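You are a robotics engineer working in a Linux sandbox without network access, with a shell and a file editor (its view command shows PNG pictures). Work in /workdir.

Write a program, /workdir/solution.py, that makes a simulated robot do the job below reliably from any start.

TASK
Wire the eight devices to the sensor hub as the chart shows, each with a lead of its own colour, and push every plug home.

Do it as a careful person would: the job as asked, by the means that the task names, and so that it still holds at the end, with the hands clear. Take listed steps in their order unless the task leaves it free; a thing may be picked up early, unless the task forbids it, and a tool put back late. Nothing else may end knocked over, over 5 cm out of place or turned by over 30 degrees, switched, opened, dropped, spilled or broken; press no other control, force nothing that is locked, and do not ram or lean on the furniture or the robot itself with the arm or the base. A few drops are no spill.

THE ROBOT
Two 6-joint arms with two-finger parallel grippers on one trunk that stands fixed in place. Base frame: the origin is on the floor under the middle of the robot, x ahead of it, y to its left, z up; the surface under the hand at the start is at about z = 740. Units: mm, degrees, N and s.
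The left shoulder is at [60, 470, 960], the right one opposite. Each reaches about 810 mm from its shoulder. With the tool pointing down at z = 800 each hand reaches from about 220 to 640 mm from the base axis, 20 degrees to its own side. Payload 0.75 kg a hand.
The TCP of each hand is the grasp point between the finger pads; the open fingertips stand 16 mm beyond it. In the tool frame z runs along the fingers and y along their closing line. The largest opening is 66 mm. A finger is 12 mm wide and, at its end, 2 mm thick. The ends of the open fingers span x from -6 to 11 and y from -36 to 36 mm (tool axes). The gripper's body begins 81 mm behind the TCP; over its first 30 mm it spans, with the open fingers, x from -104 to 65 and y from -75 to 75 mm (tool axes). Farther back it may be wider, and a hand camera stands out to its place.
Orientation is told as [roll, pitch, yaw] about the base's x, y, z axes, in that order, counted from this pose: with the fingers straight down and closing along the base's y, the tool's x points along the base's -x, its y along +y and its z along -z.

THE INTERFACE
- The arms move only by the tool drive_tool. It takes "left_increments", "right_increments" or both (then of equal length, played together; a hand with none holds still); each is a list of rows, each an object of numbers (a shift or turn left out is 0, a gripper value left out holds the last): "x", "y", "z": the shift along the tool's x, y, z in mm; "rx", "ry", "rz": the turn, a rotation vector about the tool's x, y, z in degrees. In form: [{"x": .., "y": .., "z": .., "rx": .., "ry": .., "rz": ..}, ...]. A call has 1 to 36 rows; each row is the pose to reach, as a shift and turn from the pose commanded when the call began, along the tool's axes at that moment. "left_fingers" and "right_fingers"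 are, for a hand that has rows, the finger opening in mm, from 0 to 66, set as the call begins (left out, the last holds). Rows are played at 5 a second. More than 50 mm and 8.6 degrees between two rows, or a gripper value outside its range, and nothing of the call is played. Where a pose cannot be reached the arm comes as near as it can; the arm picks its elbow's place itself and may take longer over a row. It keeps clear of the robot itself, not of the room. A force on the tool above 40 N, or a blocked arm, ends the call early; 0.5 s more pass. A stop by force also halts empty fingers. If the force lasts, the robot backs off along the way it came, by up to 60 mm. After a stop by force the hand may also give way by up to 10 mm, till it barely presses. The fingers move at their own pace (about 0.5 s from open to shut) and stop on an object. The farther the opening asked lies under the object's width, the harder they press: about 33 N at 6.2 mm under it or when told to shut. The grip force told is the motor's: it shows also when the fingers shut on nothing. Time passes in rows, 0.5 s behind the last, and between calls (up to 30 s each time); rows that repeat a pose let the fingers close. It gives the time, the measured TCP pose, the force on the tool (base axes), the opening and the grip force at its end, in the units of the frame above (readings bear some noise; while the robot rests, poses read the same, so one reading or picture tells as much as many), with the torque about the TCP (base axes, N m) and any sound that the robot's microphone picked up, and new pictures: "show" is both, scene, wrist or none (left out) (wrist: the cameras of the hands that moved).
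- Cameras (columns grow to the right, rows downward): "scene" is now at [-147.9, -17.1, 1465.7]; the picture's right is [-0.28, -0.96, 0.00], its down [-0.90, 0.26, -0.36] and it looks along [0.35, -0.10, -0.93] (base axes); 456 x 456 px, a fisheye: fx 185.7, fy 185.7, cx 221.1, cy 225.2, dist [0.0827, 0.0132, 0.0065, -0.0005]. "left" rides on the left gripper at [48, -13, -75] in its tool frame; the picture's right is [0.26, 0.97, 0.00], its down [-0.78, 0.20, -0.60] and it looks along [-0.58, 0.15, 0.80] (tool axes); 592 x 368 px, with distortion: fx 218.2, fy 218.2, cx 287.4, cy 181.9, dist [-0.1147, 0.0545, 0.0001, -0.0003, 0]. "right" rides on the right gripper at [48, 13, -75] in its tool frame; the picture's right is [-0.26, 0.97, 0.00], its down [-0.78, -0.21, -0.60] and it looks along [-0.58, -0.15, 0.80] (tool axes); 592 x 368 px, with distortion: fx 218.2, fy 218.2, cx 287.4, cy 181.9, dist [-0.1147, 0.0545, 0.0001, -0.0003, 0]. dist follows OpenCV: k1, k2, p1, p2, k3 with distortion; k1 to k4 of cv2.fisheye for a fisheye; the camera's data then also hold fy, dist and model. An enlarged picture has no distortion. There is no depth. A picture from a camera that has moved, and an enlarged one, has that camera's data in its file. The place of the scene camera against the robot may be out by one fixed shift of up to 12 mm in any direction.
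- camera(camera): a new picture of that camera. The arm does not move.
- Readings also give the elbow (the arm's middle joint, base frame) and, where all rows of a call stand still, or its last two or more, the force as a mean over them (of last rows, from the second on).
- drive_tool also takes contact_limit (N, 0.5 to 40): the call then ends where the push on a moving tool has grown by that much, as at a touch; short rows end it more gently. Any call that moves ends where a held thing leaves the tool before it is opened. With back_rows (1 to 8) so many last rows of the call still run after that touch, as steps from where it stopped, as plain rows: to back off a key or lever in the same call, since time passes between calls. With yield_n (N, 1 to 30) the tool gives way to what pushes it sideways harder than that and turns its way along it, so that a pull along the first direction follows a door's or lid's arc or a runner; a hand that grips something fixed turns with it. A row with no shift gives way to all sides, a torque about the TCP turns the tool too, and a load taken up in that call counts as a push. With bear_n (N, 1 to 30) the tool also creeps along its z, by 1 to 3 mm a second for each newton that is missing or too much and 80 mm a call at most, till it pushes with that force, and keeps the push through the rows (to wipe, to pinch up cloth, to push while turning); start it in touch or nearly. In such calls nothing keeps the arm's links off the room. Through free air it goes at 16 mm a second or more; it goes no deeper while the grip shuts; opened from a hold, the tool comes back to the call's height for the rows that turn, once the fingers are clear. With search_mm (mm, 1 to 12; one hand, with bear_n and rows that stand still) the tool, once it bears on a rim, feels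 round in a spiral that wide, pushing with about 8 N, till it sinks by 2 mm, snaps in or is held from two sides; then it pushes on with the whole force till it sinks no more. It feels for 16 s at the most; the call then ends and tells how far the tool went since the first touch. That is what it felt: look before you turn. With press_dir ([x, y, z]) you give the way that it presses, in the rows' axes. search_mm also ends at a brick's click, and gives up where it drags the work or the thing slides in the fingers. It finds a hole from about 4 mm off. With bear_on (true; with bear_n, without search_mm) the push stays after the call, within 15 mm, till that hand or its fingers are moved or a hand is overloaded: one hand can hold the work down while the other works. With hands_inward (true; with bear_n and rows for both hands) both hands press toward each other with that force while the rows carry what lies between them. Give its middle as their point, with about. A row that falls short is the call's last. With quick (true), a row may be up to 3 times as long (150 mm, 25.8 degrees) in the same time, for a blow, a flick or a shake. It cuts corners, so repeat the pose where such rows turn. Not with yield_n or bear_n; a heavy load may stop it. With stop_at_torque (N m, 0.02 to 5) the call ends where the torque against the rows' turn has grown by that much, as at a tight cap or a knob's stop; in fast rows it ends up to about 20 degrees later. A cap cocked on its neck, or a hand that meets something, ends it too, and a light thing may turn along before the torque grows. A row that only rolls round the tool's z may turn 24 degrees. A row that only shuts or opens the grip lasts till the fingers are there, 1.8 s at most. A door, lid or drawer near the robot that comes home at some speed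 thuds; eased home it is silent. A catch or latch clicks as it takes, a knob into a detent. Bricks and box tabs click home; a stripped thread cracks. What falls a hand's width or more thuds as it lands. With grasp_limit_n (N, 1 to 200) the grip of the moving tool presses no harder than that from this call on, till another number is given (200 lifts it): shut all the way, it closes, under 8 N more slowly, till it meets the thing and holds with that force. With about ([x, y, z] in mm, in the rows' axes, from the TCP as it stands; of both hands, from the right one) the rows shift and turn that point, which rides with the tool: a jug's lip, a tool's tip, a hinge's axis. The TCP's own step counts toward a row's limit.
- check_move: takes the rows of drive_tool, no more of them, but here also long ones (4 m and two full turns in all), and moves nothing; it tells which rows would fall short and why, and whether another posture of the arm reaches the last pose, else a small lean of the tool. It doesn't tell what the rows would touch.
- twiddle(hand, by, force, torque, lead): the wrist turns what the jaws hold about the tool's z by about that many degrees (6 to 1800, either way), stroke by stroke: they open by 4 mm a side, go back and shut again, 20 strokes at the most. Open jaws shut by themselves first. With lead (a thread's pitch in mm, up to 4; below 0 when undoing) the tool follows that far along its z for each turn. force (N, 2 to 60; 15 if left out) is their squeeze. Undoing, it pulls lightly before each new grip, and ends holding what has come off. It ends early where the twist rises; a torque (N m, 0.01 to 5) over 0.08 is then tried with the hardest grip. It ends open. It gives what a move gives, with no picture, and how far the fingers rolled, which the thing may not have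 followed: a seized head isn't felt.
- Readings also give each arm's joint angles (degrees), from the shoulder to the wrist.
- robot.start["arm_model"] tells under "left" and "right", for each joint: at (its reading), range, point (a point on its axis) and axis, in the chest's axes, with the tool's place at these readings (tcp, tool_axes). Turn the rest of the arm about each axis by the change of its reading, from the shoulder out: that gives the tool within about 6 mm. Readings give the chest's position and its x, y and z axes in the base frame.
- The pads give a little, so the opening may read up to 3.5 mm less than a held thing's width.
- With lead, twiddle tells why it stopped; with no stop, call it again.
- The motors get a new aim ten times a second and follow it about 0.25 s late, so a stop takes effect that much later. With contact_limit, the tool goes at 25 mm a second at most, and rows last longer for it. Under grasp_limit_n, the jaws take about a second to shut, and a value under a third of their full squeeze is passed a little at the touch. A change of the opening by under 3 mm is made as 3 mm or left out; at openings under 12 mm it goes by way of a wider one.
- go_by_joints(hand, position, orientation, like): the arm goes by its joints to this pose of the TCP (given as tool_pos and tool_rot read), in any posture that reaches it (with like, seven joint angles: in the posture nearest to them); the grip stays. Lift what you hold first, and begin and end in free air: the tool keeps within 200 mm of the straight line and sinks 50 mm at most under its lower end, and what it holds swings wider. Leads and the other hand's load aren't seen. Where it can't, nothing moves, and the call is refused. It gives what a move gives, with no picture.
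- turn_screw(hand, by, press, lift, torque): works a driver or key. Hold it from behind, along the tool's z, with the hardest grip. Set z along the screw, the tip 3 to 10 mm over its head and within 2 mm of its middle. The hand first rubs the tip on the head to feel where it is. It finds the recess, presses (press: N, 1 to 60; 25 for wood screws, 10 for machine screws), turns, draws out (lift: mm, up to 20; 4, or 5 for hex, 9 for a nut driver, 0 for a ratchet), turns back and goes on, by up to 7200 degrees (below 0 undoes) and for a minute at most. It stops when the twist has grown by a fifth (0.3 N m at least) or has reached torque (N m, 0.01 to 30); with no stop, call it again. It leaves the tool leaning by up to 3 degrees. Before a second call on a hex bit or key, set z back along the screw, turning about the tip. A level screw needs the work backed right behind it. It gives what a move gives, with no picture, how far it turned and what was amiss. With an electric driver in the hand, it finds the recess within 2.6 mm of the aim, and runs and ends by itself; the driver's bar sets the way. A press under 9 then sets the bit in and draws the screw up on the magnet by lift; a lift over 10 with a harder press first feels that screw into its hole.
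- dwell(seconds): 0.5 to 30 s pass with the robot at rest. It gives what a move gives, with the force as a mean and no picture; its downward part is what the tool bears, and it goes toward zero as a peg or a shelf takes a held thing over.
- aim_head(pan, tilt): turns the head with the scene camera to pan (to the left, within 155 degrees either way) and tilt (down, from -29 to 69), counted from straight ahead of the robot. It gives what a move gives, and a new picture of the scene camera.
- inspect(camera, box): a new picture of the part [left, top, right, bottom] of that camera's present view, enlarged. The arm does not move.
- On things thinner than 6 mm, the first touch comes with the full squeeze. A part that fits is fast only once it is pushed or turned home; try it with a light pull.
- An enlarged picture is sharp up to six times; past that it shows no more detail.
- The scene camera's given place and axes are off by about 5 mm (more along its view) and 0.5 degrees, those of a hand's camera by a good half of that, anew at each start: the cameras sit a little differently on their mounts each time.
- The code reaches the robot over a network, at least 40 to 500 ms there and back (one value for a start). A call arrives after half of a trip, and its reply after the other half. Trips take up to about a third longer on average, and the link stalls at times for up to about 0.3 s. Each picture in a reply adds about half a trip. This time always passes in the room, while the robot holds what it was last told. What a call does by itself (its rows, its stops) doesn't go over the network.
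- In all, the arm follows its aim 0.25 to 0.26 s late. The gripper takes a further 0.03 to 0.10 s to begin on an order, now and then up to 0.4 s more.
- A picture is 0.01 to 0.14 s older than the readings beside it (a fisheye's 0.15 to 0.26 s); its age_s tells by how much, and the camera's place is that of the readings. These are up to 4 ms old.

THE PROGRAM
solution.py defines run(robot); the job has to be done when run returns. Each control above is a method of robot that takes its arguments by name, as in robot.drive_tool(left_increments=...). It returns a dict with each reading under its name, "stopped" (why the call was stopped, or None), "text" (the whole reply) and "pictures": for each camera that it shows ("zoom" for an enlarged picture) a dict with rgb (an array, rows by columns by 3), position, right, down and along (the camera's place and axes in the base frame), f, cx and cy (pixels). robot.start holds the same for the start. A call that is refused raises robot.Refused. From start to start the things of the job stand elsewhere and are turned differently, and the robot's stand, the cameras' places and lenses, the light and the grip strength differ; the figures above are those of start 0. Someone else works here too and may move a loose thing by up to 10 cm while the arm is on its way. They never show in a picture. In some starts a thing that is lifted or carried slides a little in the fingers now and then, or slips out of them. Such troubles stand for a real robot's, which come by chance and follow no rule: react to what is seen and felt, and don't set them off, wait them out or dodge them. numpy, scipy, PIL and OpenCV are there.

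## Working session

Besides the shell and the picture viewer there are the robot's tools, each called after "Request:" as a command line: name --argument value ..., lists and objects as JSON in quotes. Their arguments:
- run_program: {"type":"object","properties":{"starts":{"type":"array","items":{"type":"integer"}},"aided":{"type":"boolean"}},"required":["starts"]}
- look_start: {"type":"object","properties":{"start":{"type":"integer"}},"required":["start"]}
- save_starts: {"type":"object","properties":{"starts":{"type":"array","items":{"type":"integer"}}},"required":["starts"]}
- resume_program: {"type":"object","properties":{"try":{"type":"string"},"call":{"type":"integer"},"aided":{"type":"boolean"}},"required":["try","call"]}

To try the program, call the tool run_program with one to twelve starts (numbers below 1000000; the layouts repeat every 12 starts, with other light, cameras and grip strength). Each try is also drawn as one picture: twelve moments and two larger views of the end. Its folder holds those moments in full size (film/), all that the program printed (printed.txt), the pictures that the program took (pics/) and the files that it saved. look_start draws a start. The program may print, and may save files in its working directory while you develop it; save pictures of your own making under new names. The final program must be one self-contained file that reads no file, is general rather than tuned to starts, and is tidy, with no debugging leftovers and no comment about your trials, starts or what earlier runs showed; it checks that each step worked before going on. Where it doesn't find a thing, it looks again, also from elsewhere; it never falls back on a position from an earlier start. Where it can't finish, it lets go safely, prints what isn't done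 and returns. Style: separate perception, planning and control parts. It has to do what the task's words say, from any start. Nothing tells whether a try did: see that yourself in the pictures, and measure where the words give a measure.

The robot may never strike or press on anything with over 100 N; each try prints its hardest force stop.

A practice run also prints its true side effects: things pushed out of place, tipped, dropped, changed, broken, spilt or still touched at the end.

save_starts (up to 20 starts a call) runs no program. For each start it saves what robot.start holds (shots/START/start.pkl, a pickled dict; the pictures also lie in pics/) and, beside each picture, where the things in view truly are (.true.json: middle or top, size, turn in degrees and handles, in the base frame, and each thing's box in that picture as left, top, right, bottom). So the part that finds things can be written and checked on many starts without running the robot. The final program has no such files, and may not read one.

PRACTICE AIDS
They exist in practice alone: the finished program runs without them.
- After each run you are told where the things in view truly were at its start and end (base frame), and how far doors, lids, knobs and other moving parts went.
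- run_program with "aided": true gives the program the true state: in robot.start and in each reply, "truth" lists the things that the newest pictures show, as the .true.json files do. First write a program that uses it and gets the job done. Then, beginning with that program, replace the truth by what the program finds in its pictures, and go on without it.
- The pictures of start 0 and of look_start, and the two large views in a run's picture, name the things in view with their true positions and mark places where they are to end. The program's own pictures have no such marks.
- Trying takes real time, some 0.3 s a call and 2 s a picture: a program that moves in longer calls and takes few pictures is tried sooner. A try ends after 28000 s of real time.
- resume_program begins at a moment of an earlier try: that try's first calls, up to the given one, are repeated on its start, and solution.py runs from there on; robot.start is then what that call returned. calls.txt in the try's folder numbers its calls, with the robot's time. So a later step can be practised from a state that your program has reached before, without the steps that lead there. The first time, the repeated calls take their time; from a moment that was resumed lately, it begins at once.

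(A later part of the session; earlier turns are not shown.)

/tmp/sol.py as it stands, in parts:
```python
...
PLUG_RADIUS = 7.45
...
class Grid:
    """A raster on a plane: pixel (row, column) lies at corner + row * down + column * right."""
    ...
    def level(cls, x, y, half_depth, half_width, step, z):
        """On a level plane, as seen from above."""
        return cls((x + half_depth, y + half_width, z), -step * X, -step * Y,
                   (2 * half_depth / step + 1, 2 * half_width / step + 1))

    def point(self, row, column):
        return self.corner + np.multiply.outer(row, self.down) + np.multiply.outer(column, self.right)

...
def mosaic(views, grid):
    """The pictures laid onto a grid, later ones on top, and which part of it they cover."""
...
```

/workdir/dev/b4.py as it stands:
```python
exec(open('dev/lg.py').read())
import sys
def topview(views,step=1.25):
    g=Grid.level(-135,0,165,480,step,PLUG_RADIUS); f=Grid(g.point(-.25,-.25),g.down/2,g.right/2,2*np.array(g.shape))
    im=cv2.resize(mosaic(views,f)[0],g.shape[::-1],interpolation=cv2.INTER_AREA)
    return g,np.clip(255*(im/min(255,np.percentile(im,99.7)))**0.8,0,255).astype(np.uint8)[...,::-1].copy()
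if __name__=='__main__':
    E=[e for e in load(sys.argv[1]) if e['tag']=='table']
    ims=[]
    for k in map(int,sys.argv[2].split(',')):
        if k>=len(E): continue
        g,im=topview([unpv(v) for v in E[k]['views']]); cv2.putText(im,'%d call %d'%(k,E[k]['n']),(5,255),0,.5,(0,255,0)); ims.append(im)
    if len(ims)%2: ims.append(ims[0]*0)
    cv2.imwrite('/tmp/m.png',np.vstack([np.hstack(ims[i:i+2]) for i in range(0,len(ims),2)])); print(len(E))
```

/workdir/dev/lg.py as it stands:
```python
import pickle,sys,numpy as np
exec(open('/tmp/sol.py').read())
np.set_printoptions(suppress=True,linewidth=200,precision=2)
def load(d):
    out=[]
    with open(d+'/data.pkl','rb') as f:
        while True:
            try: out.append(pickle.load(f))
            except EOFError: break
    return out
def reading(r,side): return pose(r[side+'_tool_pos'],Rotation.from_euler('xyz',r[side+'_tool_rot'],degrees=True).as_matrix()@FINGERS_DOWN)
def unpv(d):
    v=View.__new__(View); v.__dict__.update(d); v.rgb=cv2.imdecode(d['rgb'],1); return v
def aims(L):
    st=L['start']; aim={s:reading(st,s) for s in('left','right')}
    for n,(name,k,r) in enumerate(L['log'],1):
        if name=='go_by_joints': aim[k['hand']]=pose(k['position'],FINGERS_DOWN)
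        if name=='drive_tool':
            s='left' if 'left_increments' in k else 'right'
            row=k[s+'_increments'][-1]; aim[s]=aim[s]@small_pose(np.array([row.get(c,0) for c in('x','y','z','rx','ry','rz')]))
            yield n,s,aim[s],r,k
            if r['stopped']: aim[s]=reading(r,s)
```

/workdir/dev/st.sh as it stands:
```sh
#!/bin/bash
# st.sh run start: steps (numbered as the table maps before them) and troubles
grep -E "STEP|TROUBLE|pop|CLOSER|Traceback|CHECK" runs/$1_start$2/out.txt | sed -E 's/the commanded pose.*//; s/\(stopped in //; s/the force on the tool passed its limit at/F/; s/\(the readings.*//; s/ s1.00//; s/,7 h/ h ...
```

```bash
cd /workdir && cat dev/b8.py; cat dev/b9.py; cat dev/c4.py; cat dev/c5.py; cat dev/state.py; for s in 59 71; do echo == $s; bash dev/st.sh 033 $s | cut -c1-100; done
```

```text
# b8.py RUN starts...: the table map before the first seat step of each start
exec(open('dev/b4.py').read().split("if __name__")[0])
ims=[]
for s in sys.argv[2:]:
    d=f'runs/{sys.argv[1]}_start{s}'
    n=[int(l.split()[0]) for l in open(d+'/out.txt') if 'STEP seat' in l][0]
    E=[e for e in load(d) if e['tag']=='table' and e['n']<=n]; k=len(E)-1
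    g=Grid.level(-150,0,175,520,1.4,PLUG_RADIUS); f=Grid(g.point(-.25,-.25),g.down/2,g.right/2,2*np.array(g.shape))
    im=cv2.resize(mosaic([unpv(v) for v in E[k]['views']],f)[0],g.shape[::-1],interpolation=cv2.INTER_AREA)
    im=np.clip(255*(im/min(255,np.percentile(im,99.7)))**0.8,0,255).astype(np.uint8)[...,::-1].copy()
    cv2.putText(im,'%s #%d'%(s,k),(5,240),0,.5,(0,255,0)); ims.append(im)
if len(ims)%2: ims.append(ims[0]*0)
cv2.imwrite('/tmp/m.png',np.vstack([np.hstack(ims[i:i+2]) for i in range(0,len(ims),2)]))
# b9.py RUN start first last ycentre: a part of consecutive table maps, with the step drawn in
exec(open('dev/lg.py').read())
import re
d=f'runs/{sys.argv[1]}_start{sys.argv[2]}'; E=[e for e in load(d) if e['tag']=='table' and len(e['views'])==3]
S=[l for l in open(d+'/out.txt') if 'STEP' in l]; ims=[]; yc=float(sys.argv[4])
for k in map(int,sys.argv[3].split(',')):
    if k>=len(S): continue
    n=int(S[k].split()[0]); e=[e for e in E if e['n']<=n][-1]
    g=Grid.level(-175,yc,170,165,0.9,PLUG_RADIUS)
    im=mosaic([unpv(v) for v in e['views']],g)[0]
    im=np.clip(255*(im/min(255,np.percentile(im,99.7)))**0.8,0,255).astype(np.uint8)[...,::-1].copy()
    P=re.findall(r'\((-?\d+),(-?\d+),',S[k]); px=[tuple(int(v) for v in g.pixel(np.array([float(a),float(b),0]))[::-1]) for a,b in P]
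    cv2.circle(im,px[0],4,(0,0,255),-1)
    if len(px)>1: cv2.arrowedLine(im,px[0],px[1],(0,0,255),1)
    w=S[k].split(); cv2.putText(im,'#%d %s %s sp%s'%(k,w[3],w[4],w[w.index('spot')+1]),(5,15),0,.5,(0,255,0)); ims.append(im)
while len(ims)%4: ims.append(ims[0]*0)
cv2.imwrite('/tmp/m.png',np.vstack([np.hstack(ims[i:i+4]) for i in range(0,len(ims),4)]))
# c4.py RUN,START,N,YC ... : close maps
exec(open('dev/lg.py').read())
ims=[]
for a in sys.argv[1:]:
    r,s,n,yc=a.split(','); d=f'runs/{r}_start{s}'
    E=[e for e in load(d) if e['tag']=='table' and len(e['views'])==3]
    e=[e for e in E if e['n']<=int(n)][-1]
    g=Grid.level(-175,float(yc),155,130,0.4,PLUG_RADIUS)
    im=mosaic([unpv(v) for v in e['views']],g)[0]
    im=np.clip(255*(im/min(255,np.percentile(im,99.7)))**0.8,0,255).astype(np.uint8)[...,::-1].copy()
    cv2.putText(im,'%s %s call %d'%(r,s,e['n']),(5,15),0,.5,(0,255,0)); ims.append(im)
cv2.imwrite('/tmp/m.png',np.hstack(ims))
# c5.py RUN,START,N,YC ... : traced courses, found afresh (N<=48) or as logged
exec(open('dev/state.py').read())
ims=[]
for a in sys.argv[1:]:
    r,s,n,yc=a.split(','); E=load(f'runs/{r}_start{s}')
    T,L=state(E,int(n))
    if int(n)<=48: L=[l for c in T.plugs for l in LeadFinder(T,c).discover(4)]
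    g=Grid.level(-175,float(yc),155,125,0.68,PLUG_RADIUS)
    im=mosaic(T.views,g)[0]
    im=np.clip(200*(im/min(255,np.percentile(im,99.7)))**0.8,0,255).astype(np.uint8)[...,::-1].copy()
    for l in L:
        if l.cable is not None:
            for k,p in enumerate(l.cable): cv2.circle(im,tuple(int(v) for v in g.pixel(p)[::-1]),1,(int(255*k/len(l.cable)),0,255-int(255*k/len(l.cable))),-1)
    cv2.putText(im,'%s %s looped %s'%(r,s,[int(looped(l)) for l in L if abs(l.plugs[0].centre[1]-float(yc))<130]),(5,15),0,.5,(0,255,0)); ims.append(im)
while len(ims)%4: ims.append(ims[0]*0)
cv2.imwrite('/tmp/m.png',np.vstack([np.hstack(ims[i:i+4]) for i in range(0,len(ims),4)]))
exec(open('dev/lg.py').read())
def planner_for(E):
    L=[e for e in E if e['tag']=='log'][0]
    class R: start=pickle.load(open('shots/0/start.pkl','rb'))
    arms=[Arm(R,s) for s in('left','right')]
    for a in arms: a.calibration=Calibration(a.kinematics,inverse(pose((545.5,-30,740))),a.calibration.given_mount)
    return arms
def state(E,n):
    T=[e for e in E if e['tag']=='table' and e['n']<=n and len(e['views'])==3][-1]; Ls=[e for e in E if e['tag']=='leads' and e['n']<=n][-1]['leads']
    leads=[Lead(l['colour'],[Plug(*p) for p in l['plugs']],Link(*l['link'],l['colour']),l['cable'],l['roam'],l['failures']) for l in Ls]
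    return TableMap([unpv(v) for v in T['views']]),leads
def ps(p): return '(%.0f,%.0f,%.0f h%.0f p%.0f s%.2f)'%(*p.centre,p.heading,p.pitch,p.score) if p.socket is None else '[%d]'%p.socket
def ss(s):
    if not s: return 'None'
    g=s.grip; return ' '.join(map(str,(s.action,DEVICE_Y.index(s.lead.link.device)+1,g.arm.side,ps(s.plug),'->',s.socket if s.place is None else ps(s.place),'spot %.0f draw %.0f l%d r%d/%d hz %.1f c%.1f'%(g.overhang,g.draw,g.lean,g.roll,g.socket_roll,g.hazard,g.cost))))
== 59
#0 48 lay 1 L(-58,410 h11 s0.85) -> (-100,480 h43) l26 r0/0 hz 0.0 c2.8
#1 67 drag 2 L(-52,383 h17 s0.77) -> (-99,370 h13) spot -184 draw 0 l0 r0/0 hz 0.7 c1.7
#2 84 drag 1 L(-132,449 h21 s0.81) -> (-128,437 h-3) spot -159 draw 0 l0 r0/0 hz 0.2 c1.2
#3 103 drag 1 L(-122,448 h1 s0.83) -> (-122,450 h-1) spot -167 draw 0 l0 r0/0 hz 0.0 c0.5
#4 121 drag 2 L(-92,262 h-31 s0.84) -> (-114,343 h-3) spot -175 draw 0 l0 r0/0 hz 0.0 c0.0
#5 138 unhook 1 L(-164,442 h1 s0.81) -> (-160,460 h4) l10 r0/0 hz 0.0 c1.0
#6 158 unhook 2 L(-117,298 h-23 s0.68) -> (-90,404 h3) l10 r0/0 hz 0.9 c1.4
#7 178 unhook 1 L(-159,382 h-1 s0.87) -> (-140,428 h-3) l10 r0/0 hz 0.0 c1.4
#8 197 lay 2 L(-129,268 h-29 s0.82) -> (-110,324 h-12) l10 r0/0 hz 0.0 c0.2
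#9 216 drag 3 L(-70,164 h-20 s0.90) -> (-92,286 h-0) spot -175 draw 0 l0 r0/0 hz 0.0 c0.0
#10 233 lay 3 L(-116,188 h-39 s0.83) -> (-100,280 h1) l10 r0/0 hz 0.0 c0.5
#11 252 lay 3 L(-105,152 h-19 s0.88) -> (-100,240 h8) l10 r0/0 hz 0.0 c0.3
#12 271 drag 2 L(-104,320 h-11 s0.82) -> (-111,326 h1) spot -175 draw 0 l0 r0/0 hz 0.0 c0.0
#13 290 drag 8 R(-44,-400 h9 s0.86) -> (-95,-462 h-2) spot -175 draw 0 l0 r0/0 hz 0.0 c0.0
#14 306 lay 8 R(-90,-396 h11 s0.73) -> (-80,-452 h-2) l10 r0/0 hz 0.0 c0.7
#15 324 lay 8 R(-74,-384 h9 s0.84) -> (-70,-408 h0) l18 r0/0 hz 0.0 c1.6
#16 342 drag 7 R(-66,-290 h22 s0.81) -> (-90,-384 h-6) spot -175 draw 0 l0 r0/0 hz 0.0 c0.0
#17 360 lay 7 R(-94,-316 h21 s0.83) -> (-90,-368 h-2) l10 r0/0 hz 0.0 c0.4
#18 378 lay 7 R(-82,-266 h12 s0.77) -> (-80,-324 h-5) l18 r0/0 hz 0.0 c0.6
#19 396 lay 6 R(-96,-158 h-20 s0.90) -> (-90,-52 h11) l10 r0/0 hz 0.0 c4.4
#20 415 drag 6 R(-69,-102 h2 s0.83) -> (-97,-312 h-17) spot -158 draw 0 l0 r0/0 hz 0.4 c1.4
#21 432 lay 6 R(-87,-253 h1 s0.75) -> (-90,-280 h-9) l18 r0/0 hz 0.8 c1.3
#22 450 unhook 6 R(-128,-94 h39 s0.80) -> (-90,-140 h30) spot 11 draw 0 l10 r0/0 hz 0.0 c1.4
#23 469 lay 6 R(-86,-133 h29 s0.75) -> (-180,-64 h50) l10 r0/0 hz 0.0 c2.0
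#24 488 drag 6 R(-93,-103 h50 s0.68) -> (-79,-279 h-0) spot -176 draw 0 l0 r0/0 hz 0.0 c0.0
#25 504 drag 6 R(-99,-168 h30 s0.87) -> (-89,-254 h12) spot -159 draw 0 l0 r0/0 hz 0.2 c1.2
#26 520 lay 6 R(-108,-190 h21 s0.87) -> (-100,-280 h-5) l10 r0/0 hz 0.0 c0.5
#27 538 lay 6 R(-78,-240 h-0 s0.87) -> (-80,-280 h-3) l18 r0/0 hz 0.0 c0.9
     540 TROUBLE a plug is not where it was seen
#28 547 lay 6 R(-57,-214 h10 s0.88) -> (-60,-280 h-2) l26 r0/0 hz 0.0 c3.0
#29 566 drag 7 R(-76,-361 h-9 s0.81) -> (-101,-392 h-12) spot -175 draw 0 l0 r0/0 hz 0.0 c0.0
#30 583 drag 5 R(-162,-82 h83 s0.52) -> (-120,-226 h17) spot -174 draw 0 l0 r0/0 hz 0.0 c0.0
== 71
#0 48 lay 1 L(-56,412 h11 s0.85) -> (-100,480 h42) l26 r0/0 hz 0.0 c3.2
#1 66 lay 2 L(-70,306 h-2 s0.77) -> (-110,216 h-40) l18 r0/0 hz 0.0 c0.6
#2 84 drag 1 L(-116,494 h49 s0.83) -> (-103,404 h-5) spot -190 draw 0 l0 r0/0 hz 0.0 c1.0
#3 102 unhook 3 L(-68,164 h-20 s0.90) -> (-70,148 h-24) l10 r0/0 hz 0.0 c0.8
#4 120 drag 1 L(-116,500 h20 s0.83) -> (-107,447 h-1) spot -175 draw 0 l0 r0/0 hz 0.0 c0.0
#5 137 drag 2 L(-144,227 h-51 s0.81) -> (-115,347 h-5) spot -175 draw 0 l0 r0/0 hz 0.0 c0.0
#6 154 unhook 2 L(-154,250 h-32 s0.81) -> (-110,208 h-40) l10 r0/0 hz 0.0 c2.2
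#7 172 unhook 2 L(-112,214 h-39 s0.81) -> (-70,188 h-35) l10 r0/0 hz 0.0 c2.6
#8 190 unhook 3 L(-69,130 h-19 s0.84) -> (-80,104 h-26) l10 r0/0 hz 0.0 c0.5
#9 208 unhook 2 L(-74,197 h-32 s0.79) -> (-60,172 h-36) l18 r0/0 hz 0.0 c9.6
#10 226 drag 1 L(-132,503 h50 s0.91) -> (-118,433 h-4) spot -175 draw 0 l0 r0/0 hz 0.0 c0.0
#11 243 lay 2 L(-129,268 h-36 s0.61) -> (-160,228 h-49) l10 r0/0 hz 0.8 c3.4
#12 261 unhook 2 L(-159,236 h-44 s0.75) -> (-60,172 h-42) l18 r0/0 hz 0.0 c13.5
#13 279 unhook 5 R(-105,-79 h18 s0.75) -> (-120,-92 h23) l10 r0/0 hz 0.0 c3.6
#14 298 unhook 5 R(-140,-32 h30 s0.84) -> (-130,-56 h21) l10 r0/0 hz 0.0 c0.3
#15 316 unhook 4 R(-120,11 h-10 s0.87) -> (-100,-24 h-19) l18 r0/0 hz 0.0 c1.9
#16 335 unhook 4 L(-90,24 h-10 s0.85) -> (-90,8 h-12) l34 r0/0 hz 0.0 c2.3
#17 354 unhook 3 L(-80,104 h-20 s0.89) -> (-70,40 h-37) l18 r0/0 hz 0.0 c2.9
#18 373 unhook 3 L(-75,50 h-30 s0.87) -> (-60,36 h-26) l26 r0/0 hz 0.0 c2.6
#19 392 lay 2 L(-66,179 h-39 s0.73) -> (-60,232 h-38) spot -9 draw 0 l18 r0/0 hz 0.0 c5.0
#20 410 lay 2 L(-60,227 h-22 s0.80) -> (-140,112 h-50) l18 r0/0 hz 0.0 c4.8
#21 430 unhook 5 R(-112,-82 h21 s0.83) -> (-100,-104 h15) l10 r0/0 hz 0.0 c0.4
#22 448 unhook 4 R(-96,-19 h-10 s0.77) -> (-70,-36 h-12) l18 r0/0 hz 0.0 c2.8
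#23 467 drag 2 L(-82,174 h-50 s0.82) -> (-85,355 h-8) spot -175 draw 0 l0 r0/0 hz 0.0 c0.0
#24 485 unhook 1 L(-138,474 h40 s0.88) -> (-120,256 h-27) l10 r0/0 hz 0.2 c0.6
#25 503 lay 1 L(-122,258 h-30 s0.89) -> (-110,408 h18) l10 r0/0 hz 0.0 c0.3
#26 521 unhook 1 L(-108,407 h21 s0.81) -> (-140,216 h-38) l10 r0/0 hz 0.0 c0.3
#27 540 lay 1 L(-138,220 h-40 s0.89) -> (-120,412 h22) l10 r0/0 hz 0.0 c0.2
#28 558 unhook 1 L(-116,418 h29 s0.88) -> (-130,192 h-39) l10 r0/0 hz 0.0 c1.5
#29 576 lay 1 L(-129,197 h-42 s0.85) -> (-110,408 h26) l10 r0/0 hz 0.0 c0.3
#30 594 drag 2 L(-111,202 h-38 s0.75) -> (-81,365 h1) spot -175 draw 0 l0 r0/0 hz 0.0 c0.0
#31 611 unhook 1 L(-108,380 h9 s0.88) -> (-150,220 h-39) l10 r0/0 hz 0.0 c0.6
```

```bash
cd /workdir && cat > dev/d5.py <<'E'
# d5.py RUN starts...: last table map of each start
exec(open('dev/b4.py').read().split("if __name__")[0])
ims=[]
for s in sys.argv[2:]:
    d=f'runs/{sys.argv[1]}_start{s}'
    E=[e for e in load(d) if e['tag']=='table' and len(e['views'])==3]; k=len(E)-1
    g=Grid.level(-160,0,175,540,1.4,PLUG_RADIUS); f=Grid(g.point(-.25,-.25),g.down/2,g.right/2,2*np.array(g.shape))
    im=cv2.resize(mosaic([unpv(v) for v in E[k]['views']],f)[0],g.shape[::-1],interpolation=cv2.INTER_AREA)
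    im=np.clip(255*(im/min(255,np.percentile(im,99.7)))**0.8,0,255).astype(np.uint8)[...,::-1].copy()
    cv2.putText(im,'%s #%d'%(s,k),(5,240),0,.5,(0,255,0)); ims.append(im)
if len(ims)%2: ims.append(ims[0]*0)
cv2.imwrite('/tmp/m.png',np.vstack([np.hstack(ims[i:i+2]) for i in range(0,len(ims),2)]))
E
python dev/d5.py 033 11 23 35 47 59 71 10 22 70 2 4 16
```

```text
(no output)
```

View /tmp/m.png

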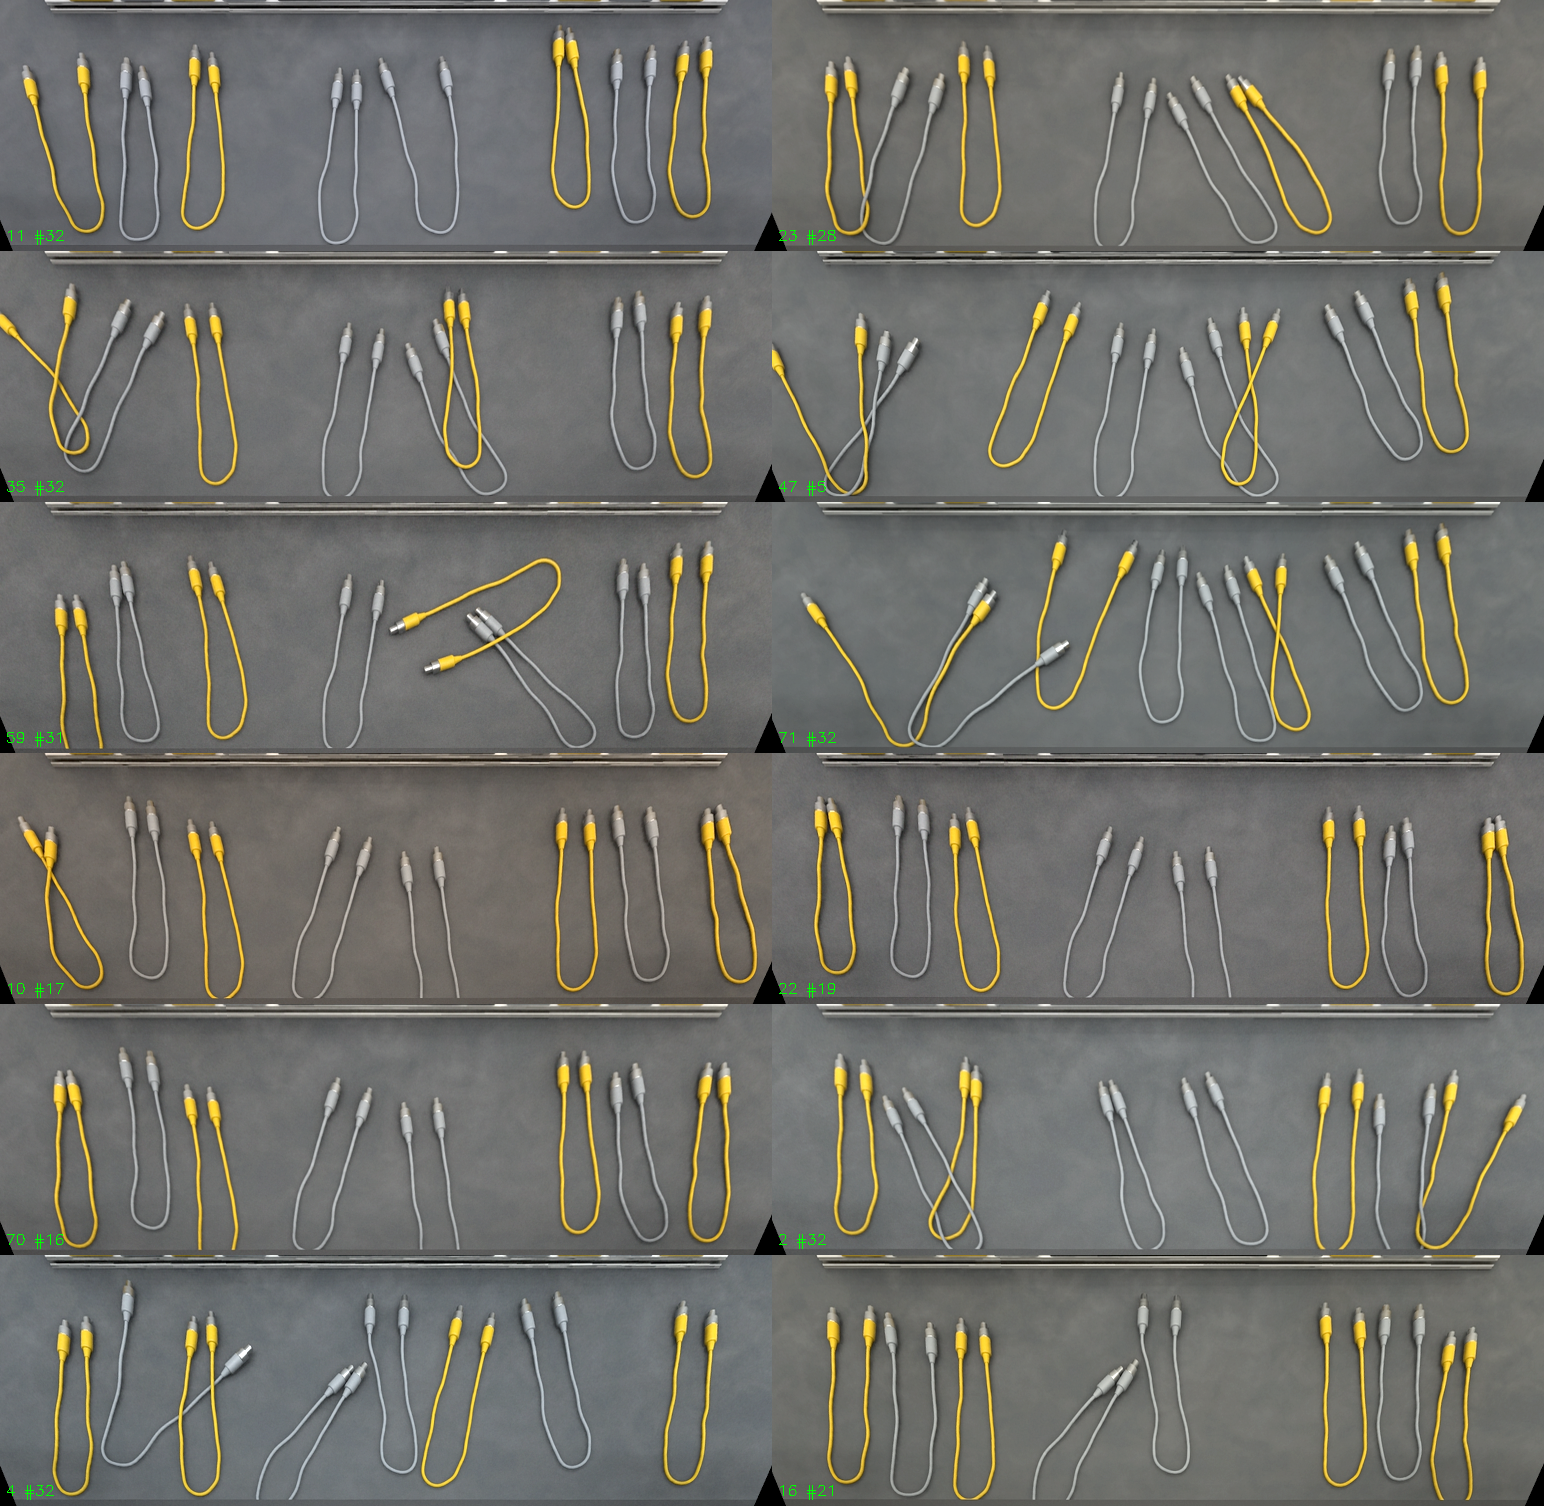

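```bash
cd /workdir && python dev/b9.py 033 71 0,1,2,4,5,6,7,9,10,11,12,19 370
```

```text
(no output)
```

View /tmp/m.png

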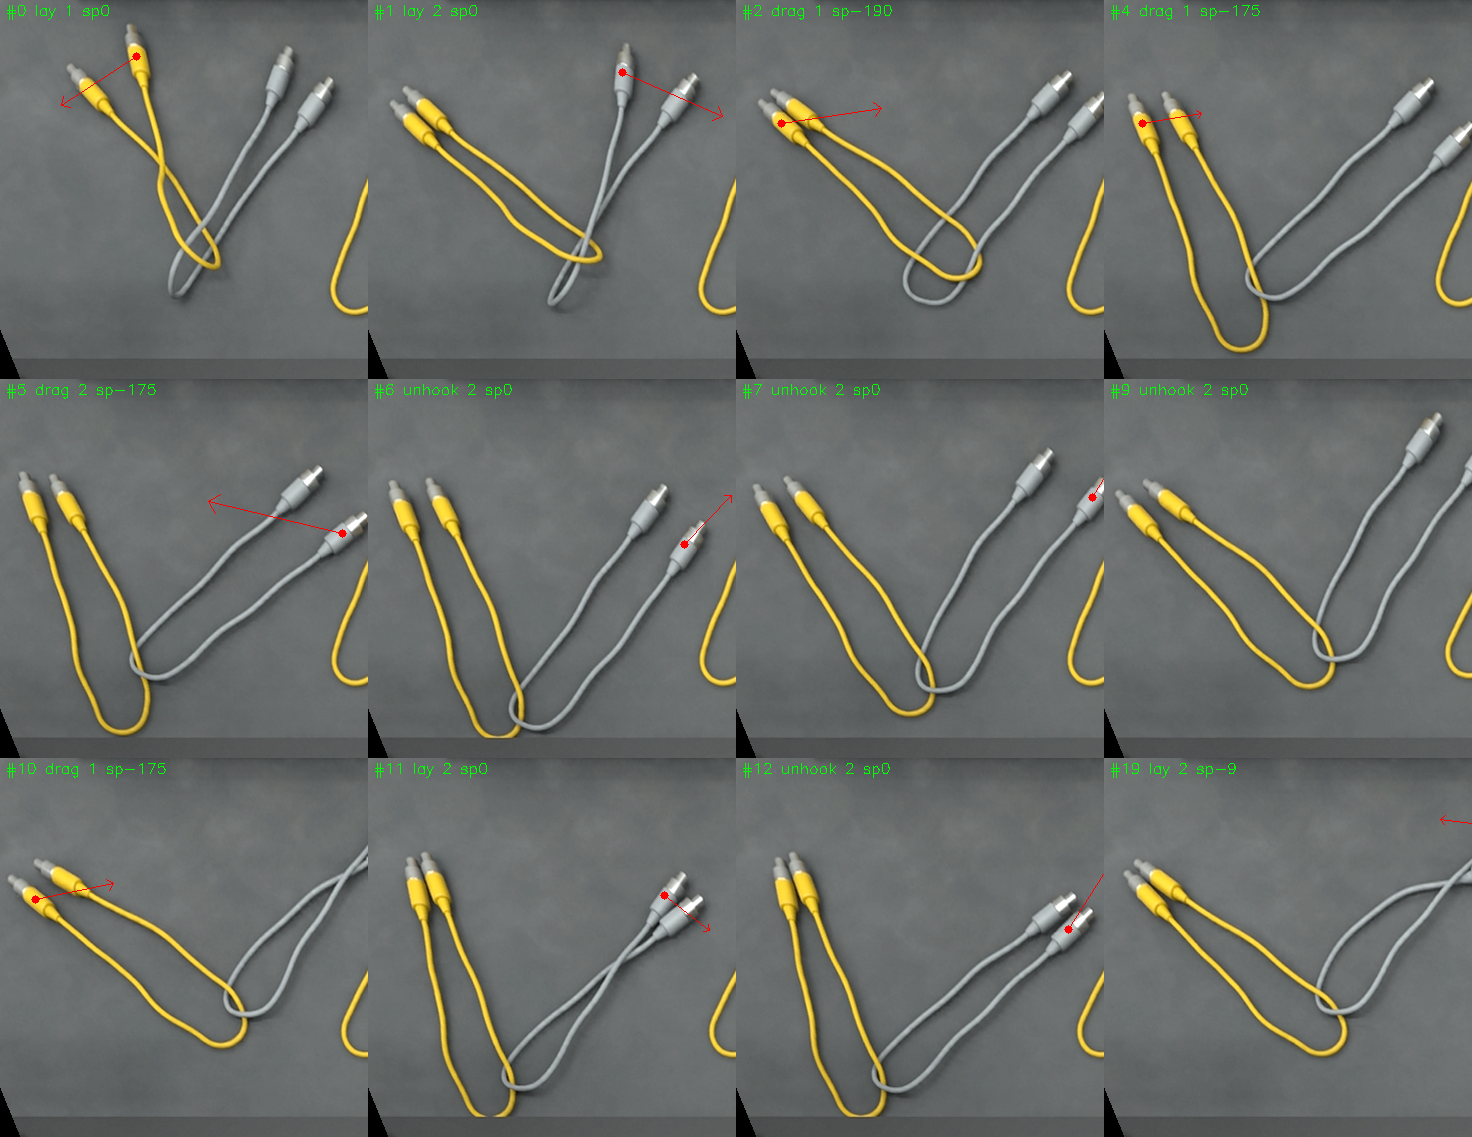

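```bash
cd /workdir && python dev/b9.py 033 35 0,1,3,4,7,11,12,15,16,17,18,19,20,21,22,26 385
```

```text
(no output)
```

View /tmp/m.png

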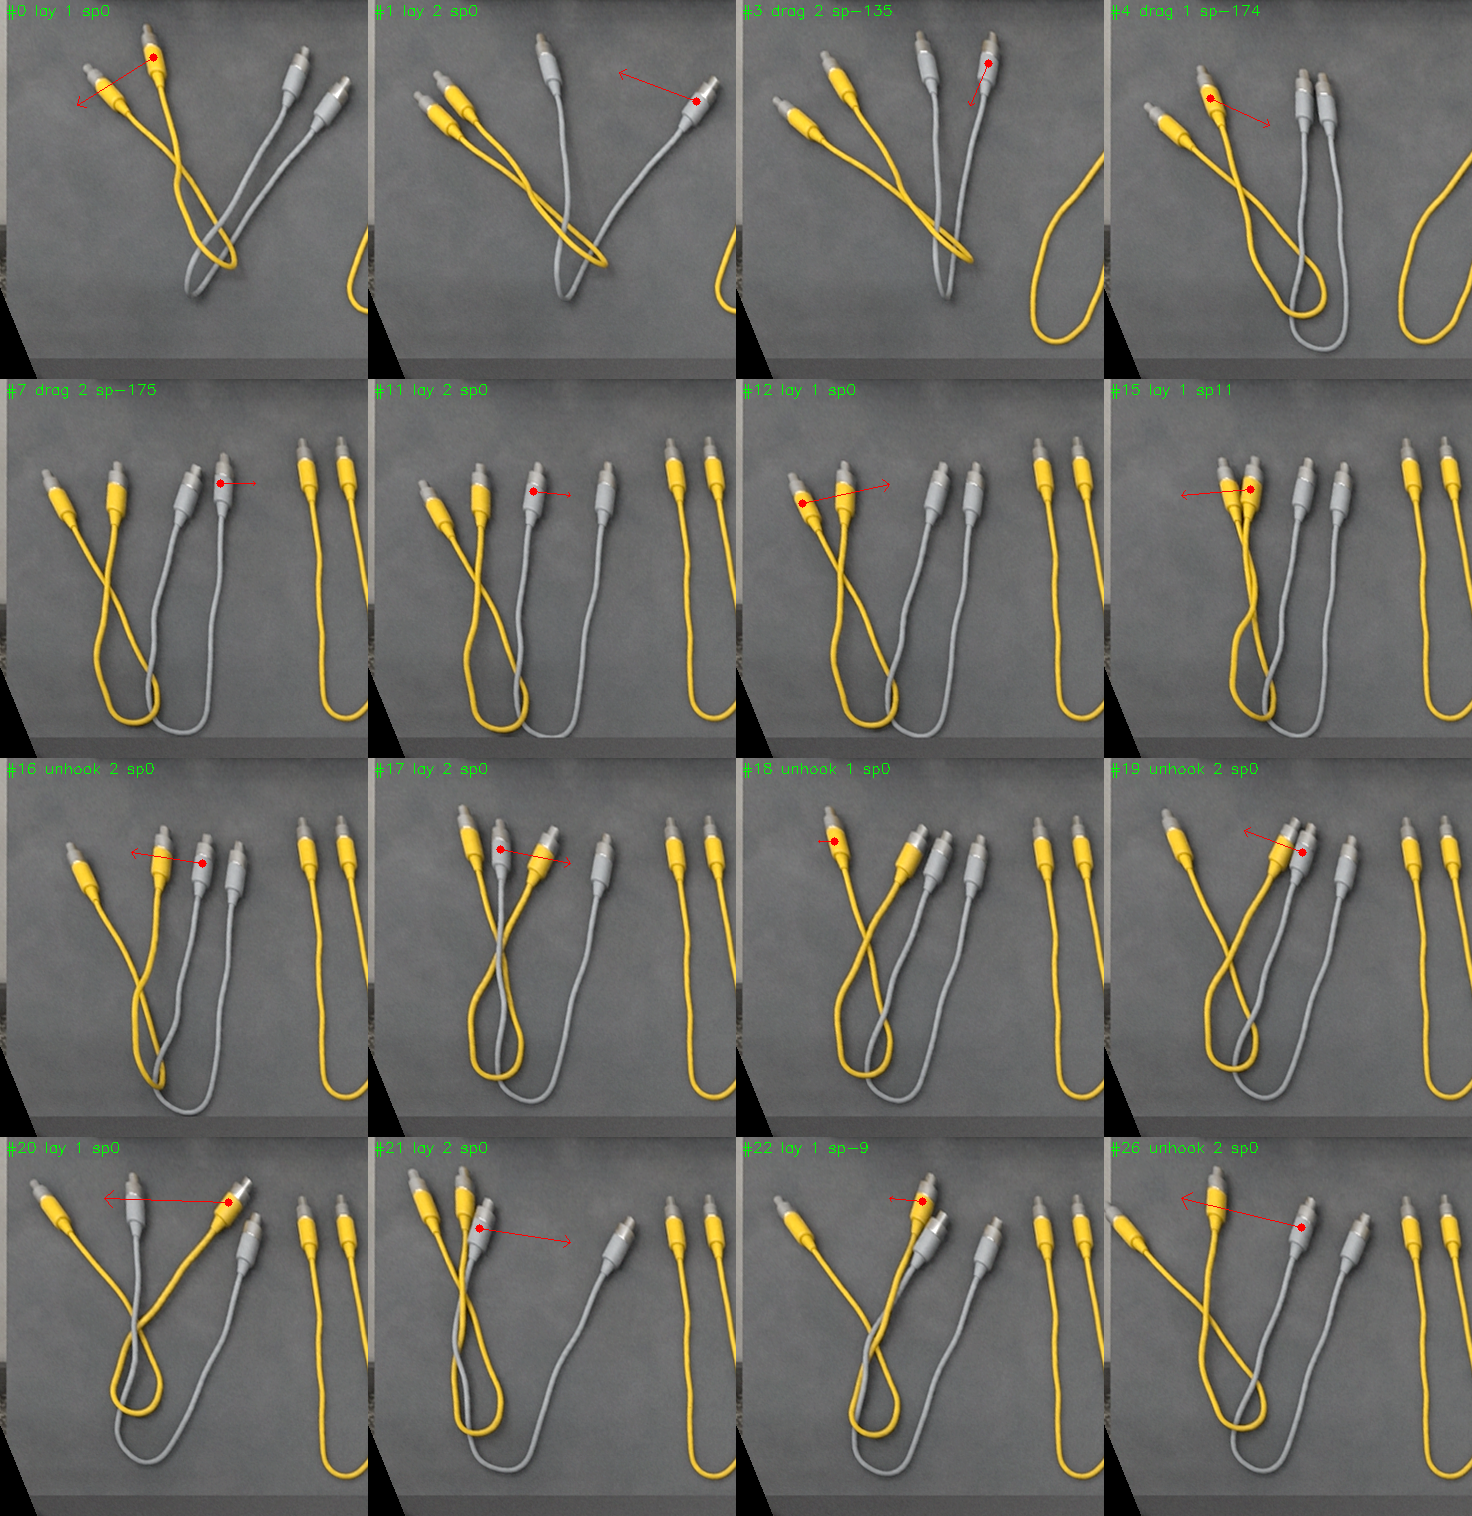

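```bash
cd /workdir && python dev/b9.py 033 23 19,20,21,22,23,24,25,26 -170 && cp /tmp/m.png /tmp/m1.png && python dev/b9.py 033 59 19,20,21,22,23,24,25,26 -170 && python -c "
import cv2,numpy as np
cv2.imwrite('/tmp/m.png',np.vstack([cv2.imread('/tmp/m1.png'),cv2.imread('/tmp/m.png')]))"; bash dev/st.sh 033 4 | cut -c1-90;  bash dev/st.sh 033 2 | cut -c1-90
```

```text
#0 48 drag 1 L(-96,338 h20 s0.88) -> (-95,433 h9) spot -175 draw 0 l0 r0/0 hz 0.0 c1.5
#1 64 lay 1 L(-98,388 h-19 s0.79) -> (-90,452 h1) l10 r0/0 hz 0.0 c0.4
#2 82 lay 1 L(-100,353 h-12 s0.82) -> (-90,412 h-0) l10 r0/0 hz 0.0 c0.5
#3 100 lay 2 L(-189,258 h-73 s0.76) -> (-90,356 h-27) l10 r0/0 hz 0.0 c0.7
#4 117 drag 2 L(-114,314 h-29 s0.78) -> (-117,370 h-8) spot -159 draw 0 l0 r0/0 hz 0.0 c1.
#5 133 drag 1 L(-112,450 h9 s0.74) -> (-112,465 h8) spot -119 draw 0 l0 r0/0 hz 0.2 c3.7
#6 149 lay 2 L(-124,347 h-33 s0.73) -> (-110,368 h-25) l10 r0/0 hz 0.0 c0.2
#7 167 unhook 2 L(-111,316 h-13 s0.70) -> (-150,248 h-43) spot -9 draw 0 l10 r0/0 hz 0.4 c
#8 185 drag 1 L(-100,448 h-0 s0.86) -> (-108,459 h-5) spot -174 draw 0 l0 r0/0 hz 0.4 c0.4
#9 202 lay 2 L(-98,306 h-31 s0.82) -> (-70,368 h-15) l18 r0/0 hz 0.0 c0.9
#10 219 drag 2 L(-124,218 h-52 s0.81) -> (-117,354 h-1) spot -175 draw 0 l0 r0/0 hz 0.0 c0
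     224 TROUBLE the fingers landed on something
#11 231 drag 2 L(-120,206 h-51 s0.71) -> (-118,348 h3) spot -174 draw 0 l0 r0/0 hz 0.0 c0.
#12 247 lay 2 L(-117,290 h-29 s0.69) -> (-90,368 h-6) spot -22 draw 0 l10 r0/0 hz 0.0 c2.0
#13 265 lay 2 L(-118,276 h-32 s0.81) -> (-100,324 h-14) l10 r0/0 hz 0.0 c0.1
#14 282 lay 2 L(-51,348 h-12 s0.72) -> (-60,368 h-11) spot -22 draw 0 l18 r0/0 hz 0.0 c4.1
#15 300 drag 3 L(-122,174 h-19 s0.84) -> (-113,308 h6) spot -175 draw 0 l0 r0/0 hz 0.0 c0.
#16 316 lay 3 L(-141,180 h-39 s0.76) -> (-110,280 h1) spot -22 draw 0 l10 r0/0 hz 0.0 c1.9
#17 335 unhook 3 L(-105,288 h1 s0.83) -> (-70,188 h-21) l18 r0/0 hz 0.0 c3.2
#18 353 unhook 3 L(-70,190 h-29 s0.83) -> (-60,236 h-24) l18 r0/0 hz 0.0 c2.4
#19 372 unhook 3 L(-63,238 h-21 s0.88) -> (-70,188 h-36) l18 r0/0 hz 0.0 c1.5
#20 389 unhook 3 L(-75,188 h-39 s0.80) -> (-60,232 h-28) spot -9 draw 0 l18 r0/0 hz 0.0 c3
#21 407 drag 3 L(-120,148 h-48 s0.78) -> (-119,291 h3) spot -175 draw 0 l0 r0/0 hz 0.0 c0.
#22 423 lay 3 L(-116,254 h-19 s0.85) -> (-110,280 h-11) l10 r0/0 hz 0.0 c0.2
#23 440 lay 3 L(-141,191 h-31 s0.83) -> (-100,240 h-12) l10 r0/0 hz 0.0 c1.1
#24 457 drag 4 L(-138,72 h-20 s0.85) -> (-128,181 h-1) spot -159 draw 0 l0 r0/0 hz 0.0 c1.
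#25 473 drag 4 L(-158,65 h-38 s0.69) -> (-143,110 h-29) spot -166 draw 0 l0 r0/0 hz 0.0 c0
#26 490 drag 3 L(-102,258 h8 s0.80) -> (-104,260 h14) spot -175 draw 0 l0 r0/0 hz 0.0 c0.0
#27 507 lay 3 L(-102,266 h10 s0.89) -> (-90,240 h0) l10 r0/0 hz 0.0 c0.8
#28 524 drag 8 R(-140,-409 h-19 s0.83) -> (-135,-477 h-9) spot -151 draw 0 l0 r0/0 hz 0.0 
#29 542 lay 8 R(-128,-386 h18 s0.72) -> (-120,-452 h-5) l10 r0/0 hz 1.5 c1.7
#30 559 lay 8 R(-117,-366 h12 s0.82) -> (-110,-408 h-1) l10 r0/0 hz 0.0 c0.3
#31 577 lay 8 R(-94,-438 h-0 s0.84) -> (-90,-452 h-5) l10 r0/0 hz 0.0 c0.5
#0 48 drag 1 L(-75,389 h10 s0.88) -> (-106,460 h2) spot -175 draw 0 l0 r0/0 hz 0.0 c0.0
#1 65 lay 1 L(-108,400 h-21 s0.85) -> (-100,452 h1) l10 r0/0 hz 0.0 c0.3
#2 84 lay 1 L(-99,374 h-11 s0.87) -> (-100,412 h1) l10 r0/0 hz 0.0 c0.6
#3 101 drag 2 L(-129,250 h30 s0.86) -> (-111,337 h9) spot -175 draw 0 l0 r0/0 hz 0.0 c1.5
#4 118 lay 2 L(-122,263 h-19 s0.79) -> (-110,368 h8) l10 r0/0 hz 0.0 c0.2
#5 137 drag 2 L(-118,232 h-11 s0.85) -> (-115,306 h-2) spot -175 draw 0 l10 r0/0 hz 1.6 c3
     141 TROUBLE the fingers landed on something
#6 148 drag 2 L(-108,368 h19 s0.86) -> (-104,383 h4) spot -119 draw 0 l0 r0/0 hz 0.0 c3.5
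#7 165 lay 2 L(-129,246 h-30 s0.80) -> (-110,324 h-4) l10 r0/0 hz 0.0 c0.2
#8 182 drag 3 L(-171,182 h-60 s0.88) -> (-129,298 h-8) spot -151 draw 0 l0 r0/0 hz 0.0 c1.
#9 199 lay 2 L(-129,340 h-2 s0.79) -> (-120,368 h1) l10 r0/0 hz 0.0 c0.4
#10 216 lay 2 L(-126,286 h-10 s0.86) -> (-120,324 h-2) l10 r0/0 hz 0.0 c0.1
#11 233 lay 3 L(-150,204 h-51 s0.87) -> (-80,280 h-27) l18 r0/0 hz 0.0 c0.8
#12 250 lay 3 L(-174,188 h-49 s0.84) -> (-120,240 h-33) l10 r0/0 hz 0.0 c0.4
#13 267 drag 4 L(-72,128 h31 s0.85) -> (-116,13 h-8) spot -175 draw 0 l0 r0/0 hz 0.0 c0.0
#14 283 drag 3 L(-118,244 h-22 s0.85) -> (-123,248 h8) spot -159 draw 0 l0 r0/0 hz 0.4 c1.
#15 299 drag 3 L(-122,224 h-0 s0.87) -> (-126,264 h17) spot -143 draw 0 l0 r0/0 hz 0.0 c2.
#16 316 lay 3 L(-120,212 h-2 s0.84) -> (-110,236 h-5) l10 r0/0 hz 0.0 c0.4
#17 333 lay 2 L(-156,352 h28 s0.74) -> (-140,368 h32) l10 r0/0 hz 0.0 c1.4
#18 350 lay 8 R(-110,-408 h1 s0.87) -> (-150,-480 h-25) l10 r0/0 hz 0.0 c4.4
#19 368 drag 8 R(-141,-486 h-22 s0.82) -> (-131,-448 h3) spot -159 draw 0 l0 r0/0 hz 0.0 c
#20 387 lay 7 R(-162,-313 h38 s0.74) -> (-140,-368 h12) l10 r0/0 hz 0.0 c0.4
#21 405 lay 7 R(-178,-268 h31 s0.84) -> (-150,-324 h16) l10 r0/0 hz 0.0 c0.5
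#22 425 drag 8 R(-135,-486 h-19 s0.75) -> (-133,-453 h-6) spot -159 draw 0 l0 r0/0 hz 0.0 
#23 443 drag 6 R(-122,-204 h-2 s0.80) -> (-123,-259 h8) spot -167 draw 0 l0 r0/0 hz 0.0 c0
#24 460 lay 6 R(-129,-224 h20 s0.83) -> (-120,-280 h-2) l10 r0/0 hz 0.0 c0.2
#25 478 lay 6 R(-123,-199 h11 s0.87) -> (-120,-240 h-1) l10 r0/0 hz 0.0 c0.3
     488 TROUBLE the right arm was stopped row 1 (right hand): F 40 N 
#26 498 lay 6 R(-117,-196 h2 s0.82) -> (-110,-236 h-3) spot 11 draw 0 l10 r0/0 hz 0.0 c1.5
#27 516 drag 7 R(-148,-326 h11 s0.85) -> (-146,-315 h-1) spot -143 draw 0 l0 r0/0 hz 0.0 c
#28 533 drag 8 R(-146,-494 h-28 s0.77) -> (-133,-468 h-8) spot -159 draw 0 l0 r0/0 hz 0.0 
#29 551 drag 7 R(-148,-319 h11 s0.83) -> (-146,-306 h2) spot -143 draw 0 l0 r0/0 hz 0.0 c2
#30 569 lay 8 R(-136,-469 h-31 s0.88) -> (-110,-408 h-10) l10 r0/0 hz 0.0 c0.4
#31 587 drag 7 R(-140,-316 h3 s0.76) -> (-144,-351 h-17) spot -151 draw 0 l0 r0/0 hz 0.0 c
```

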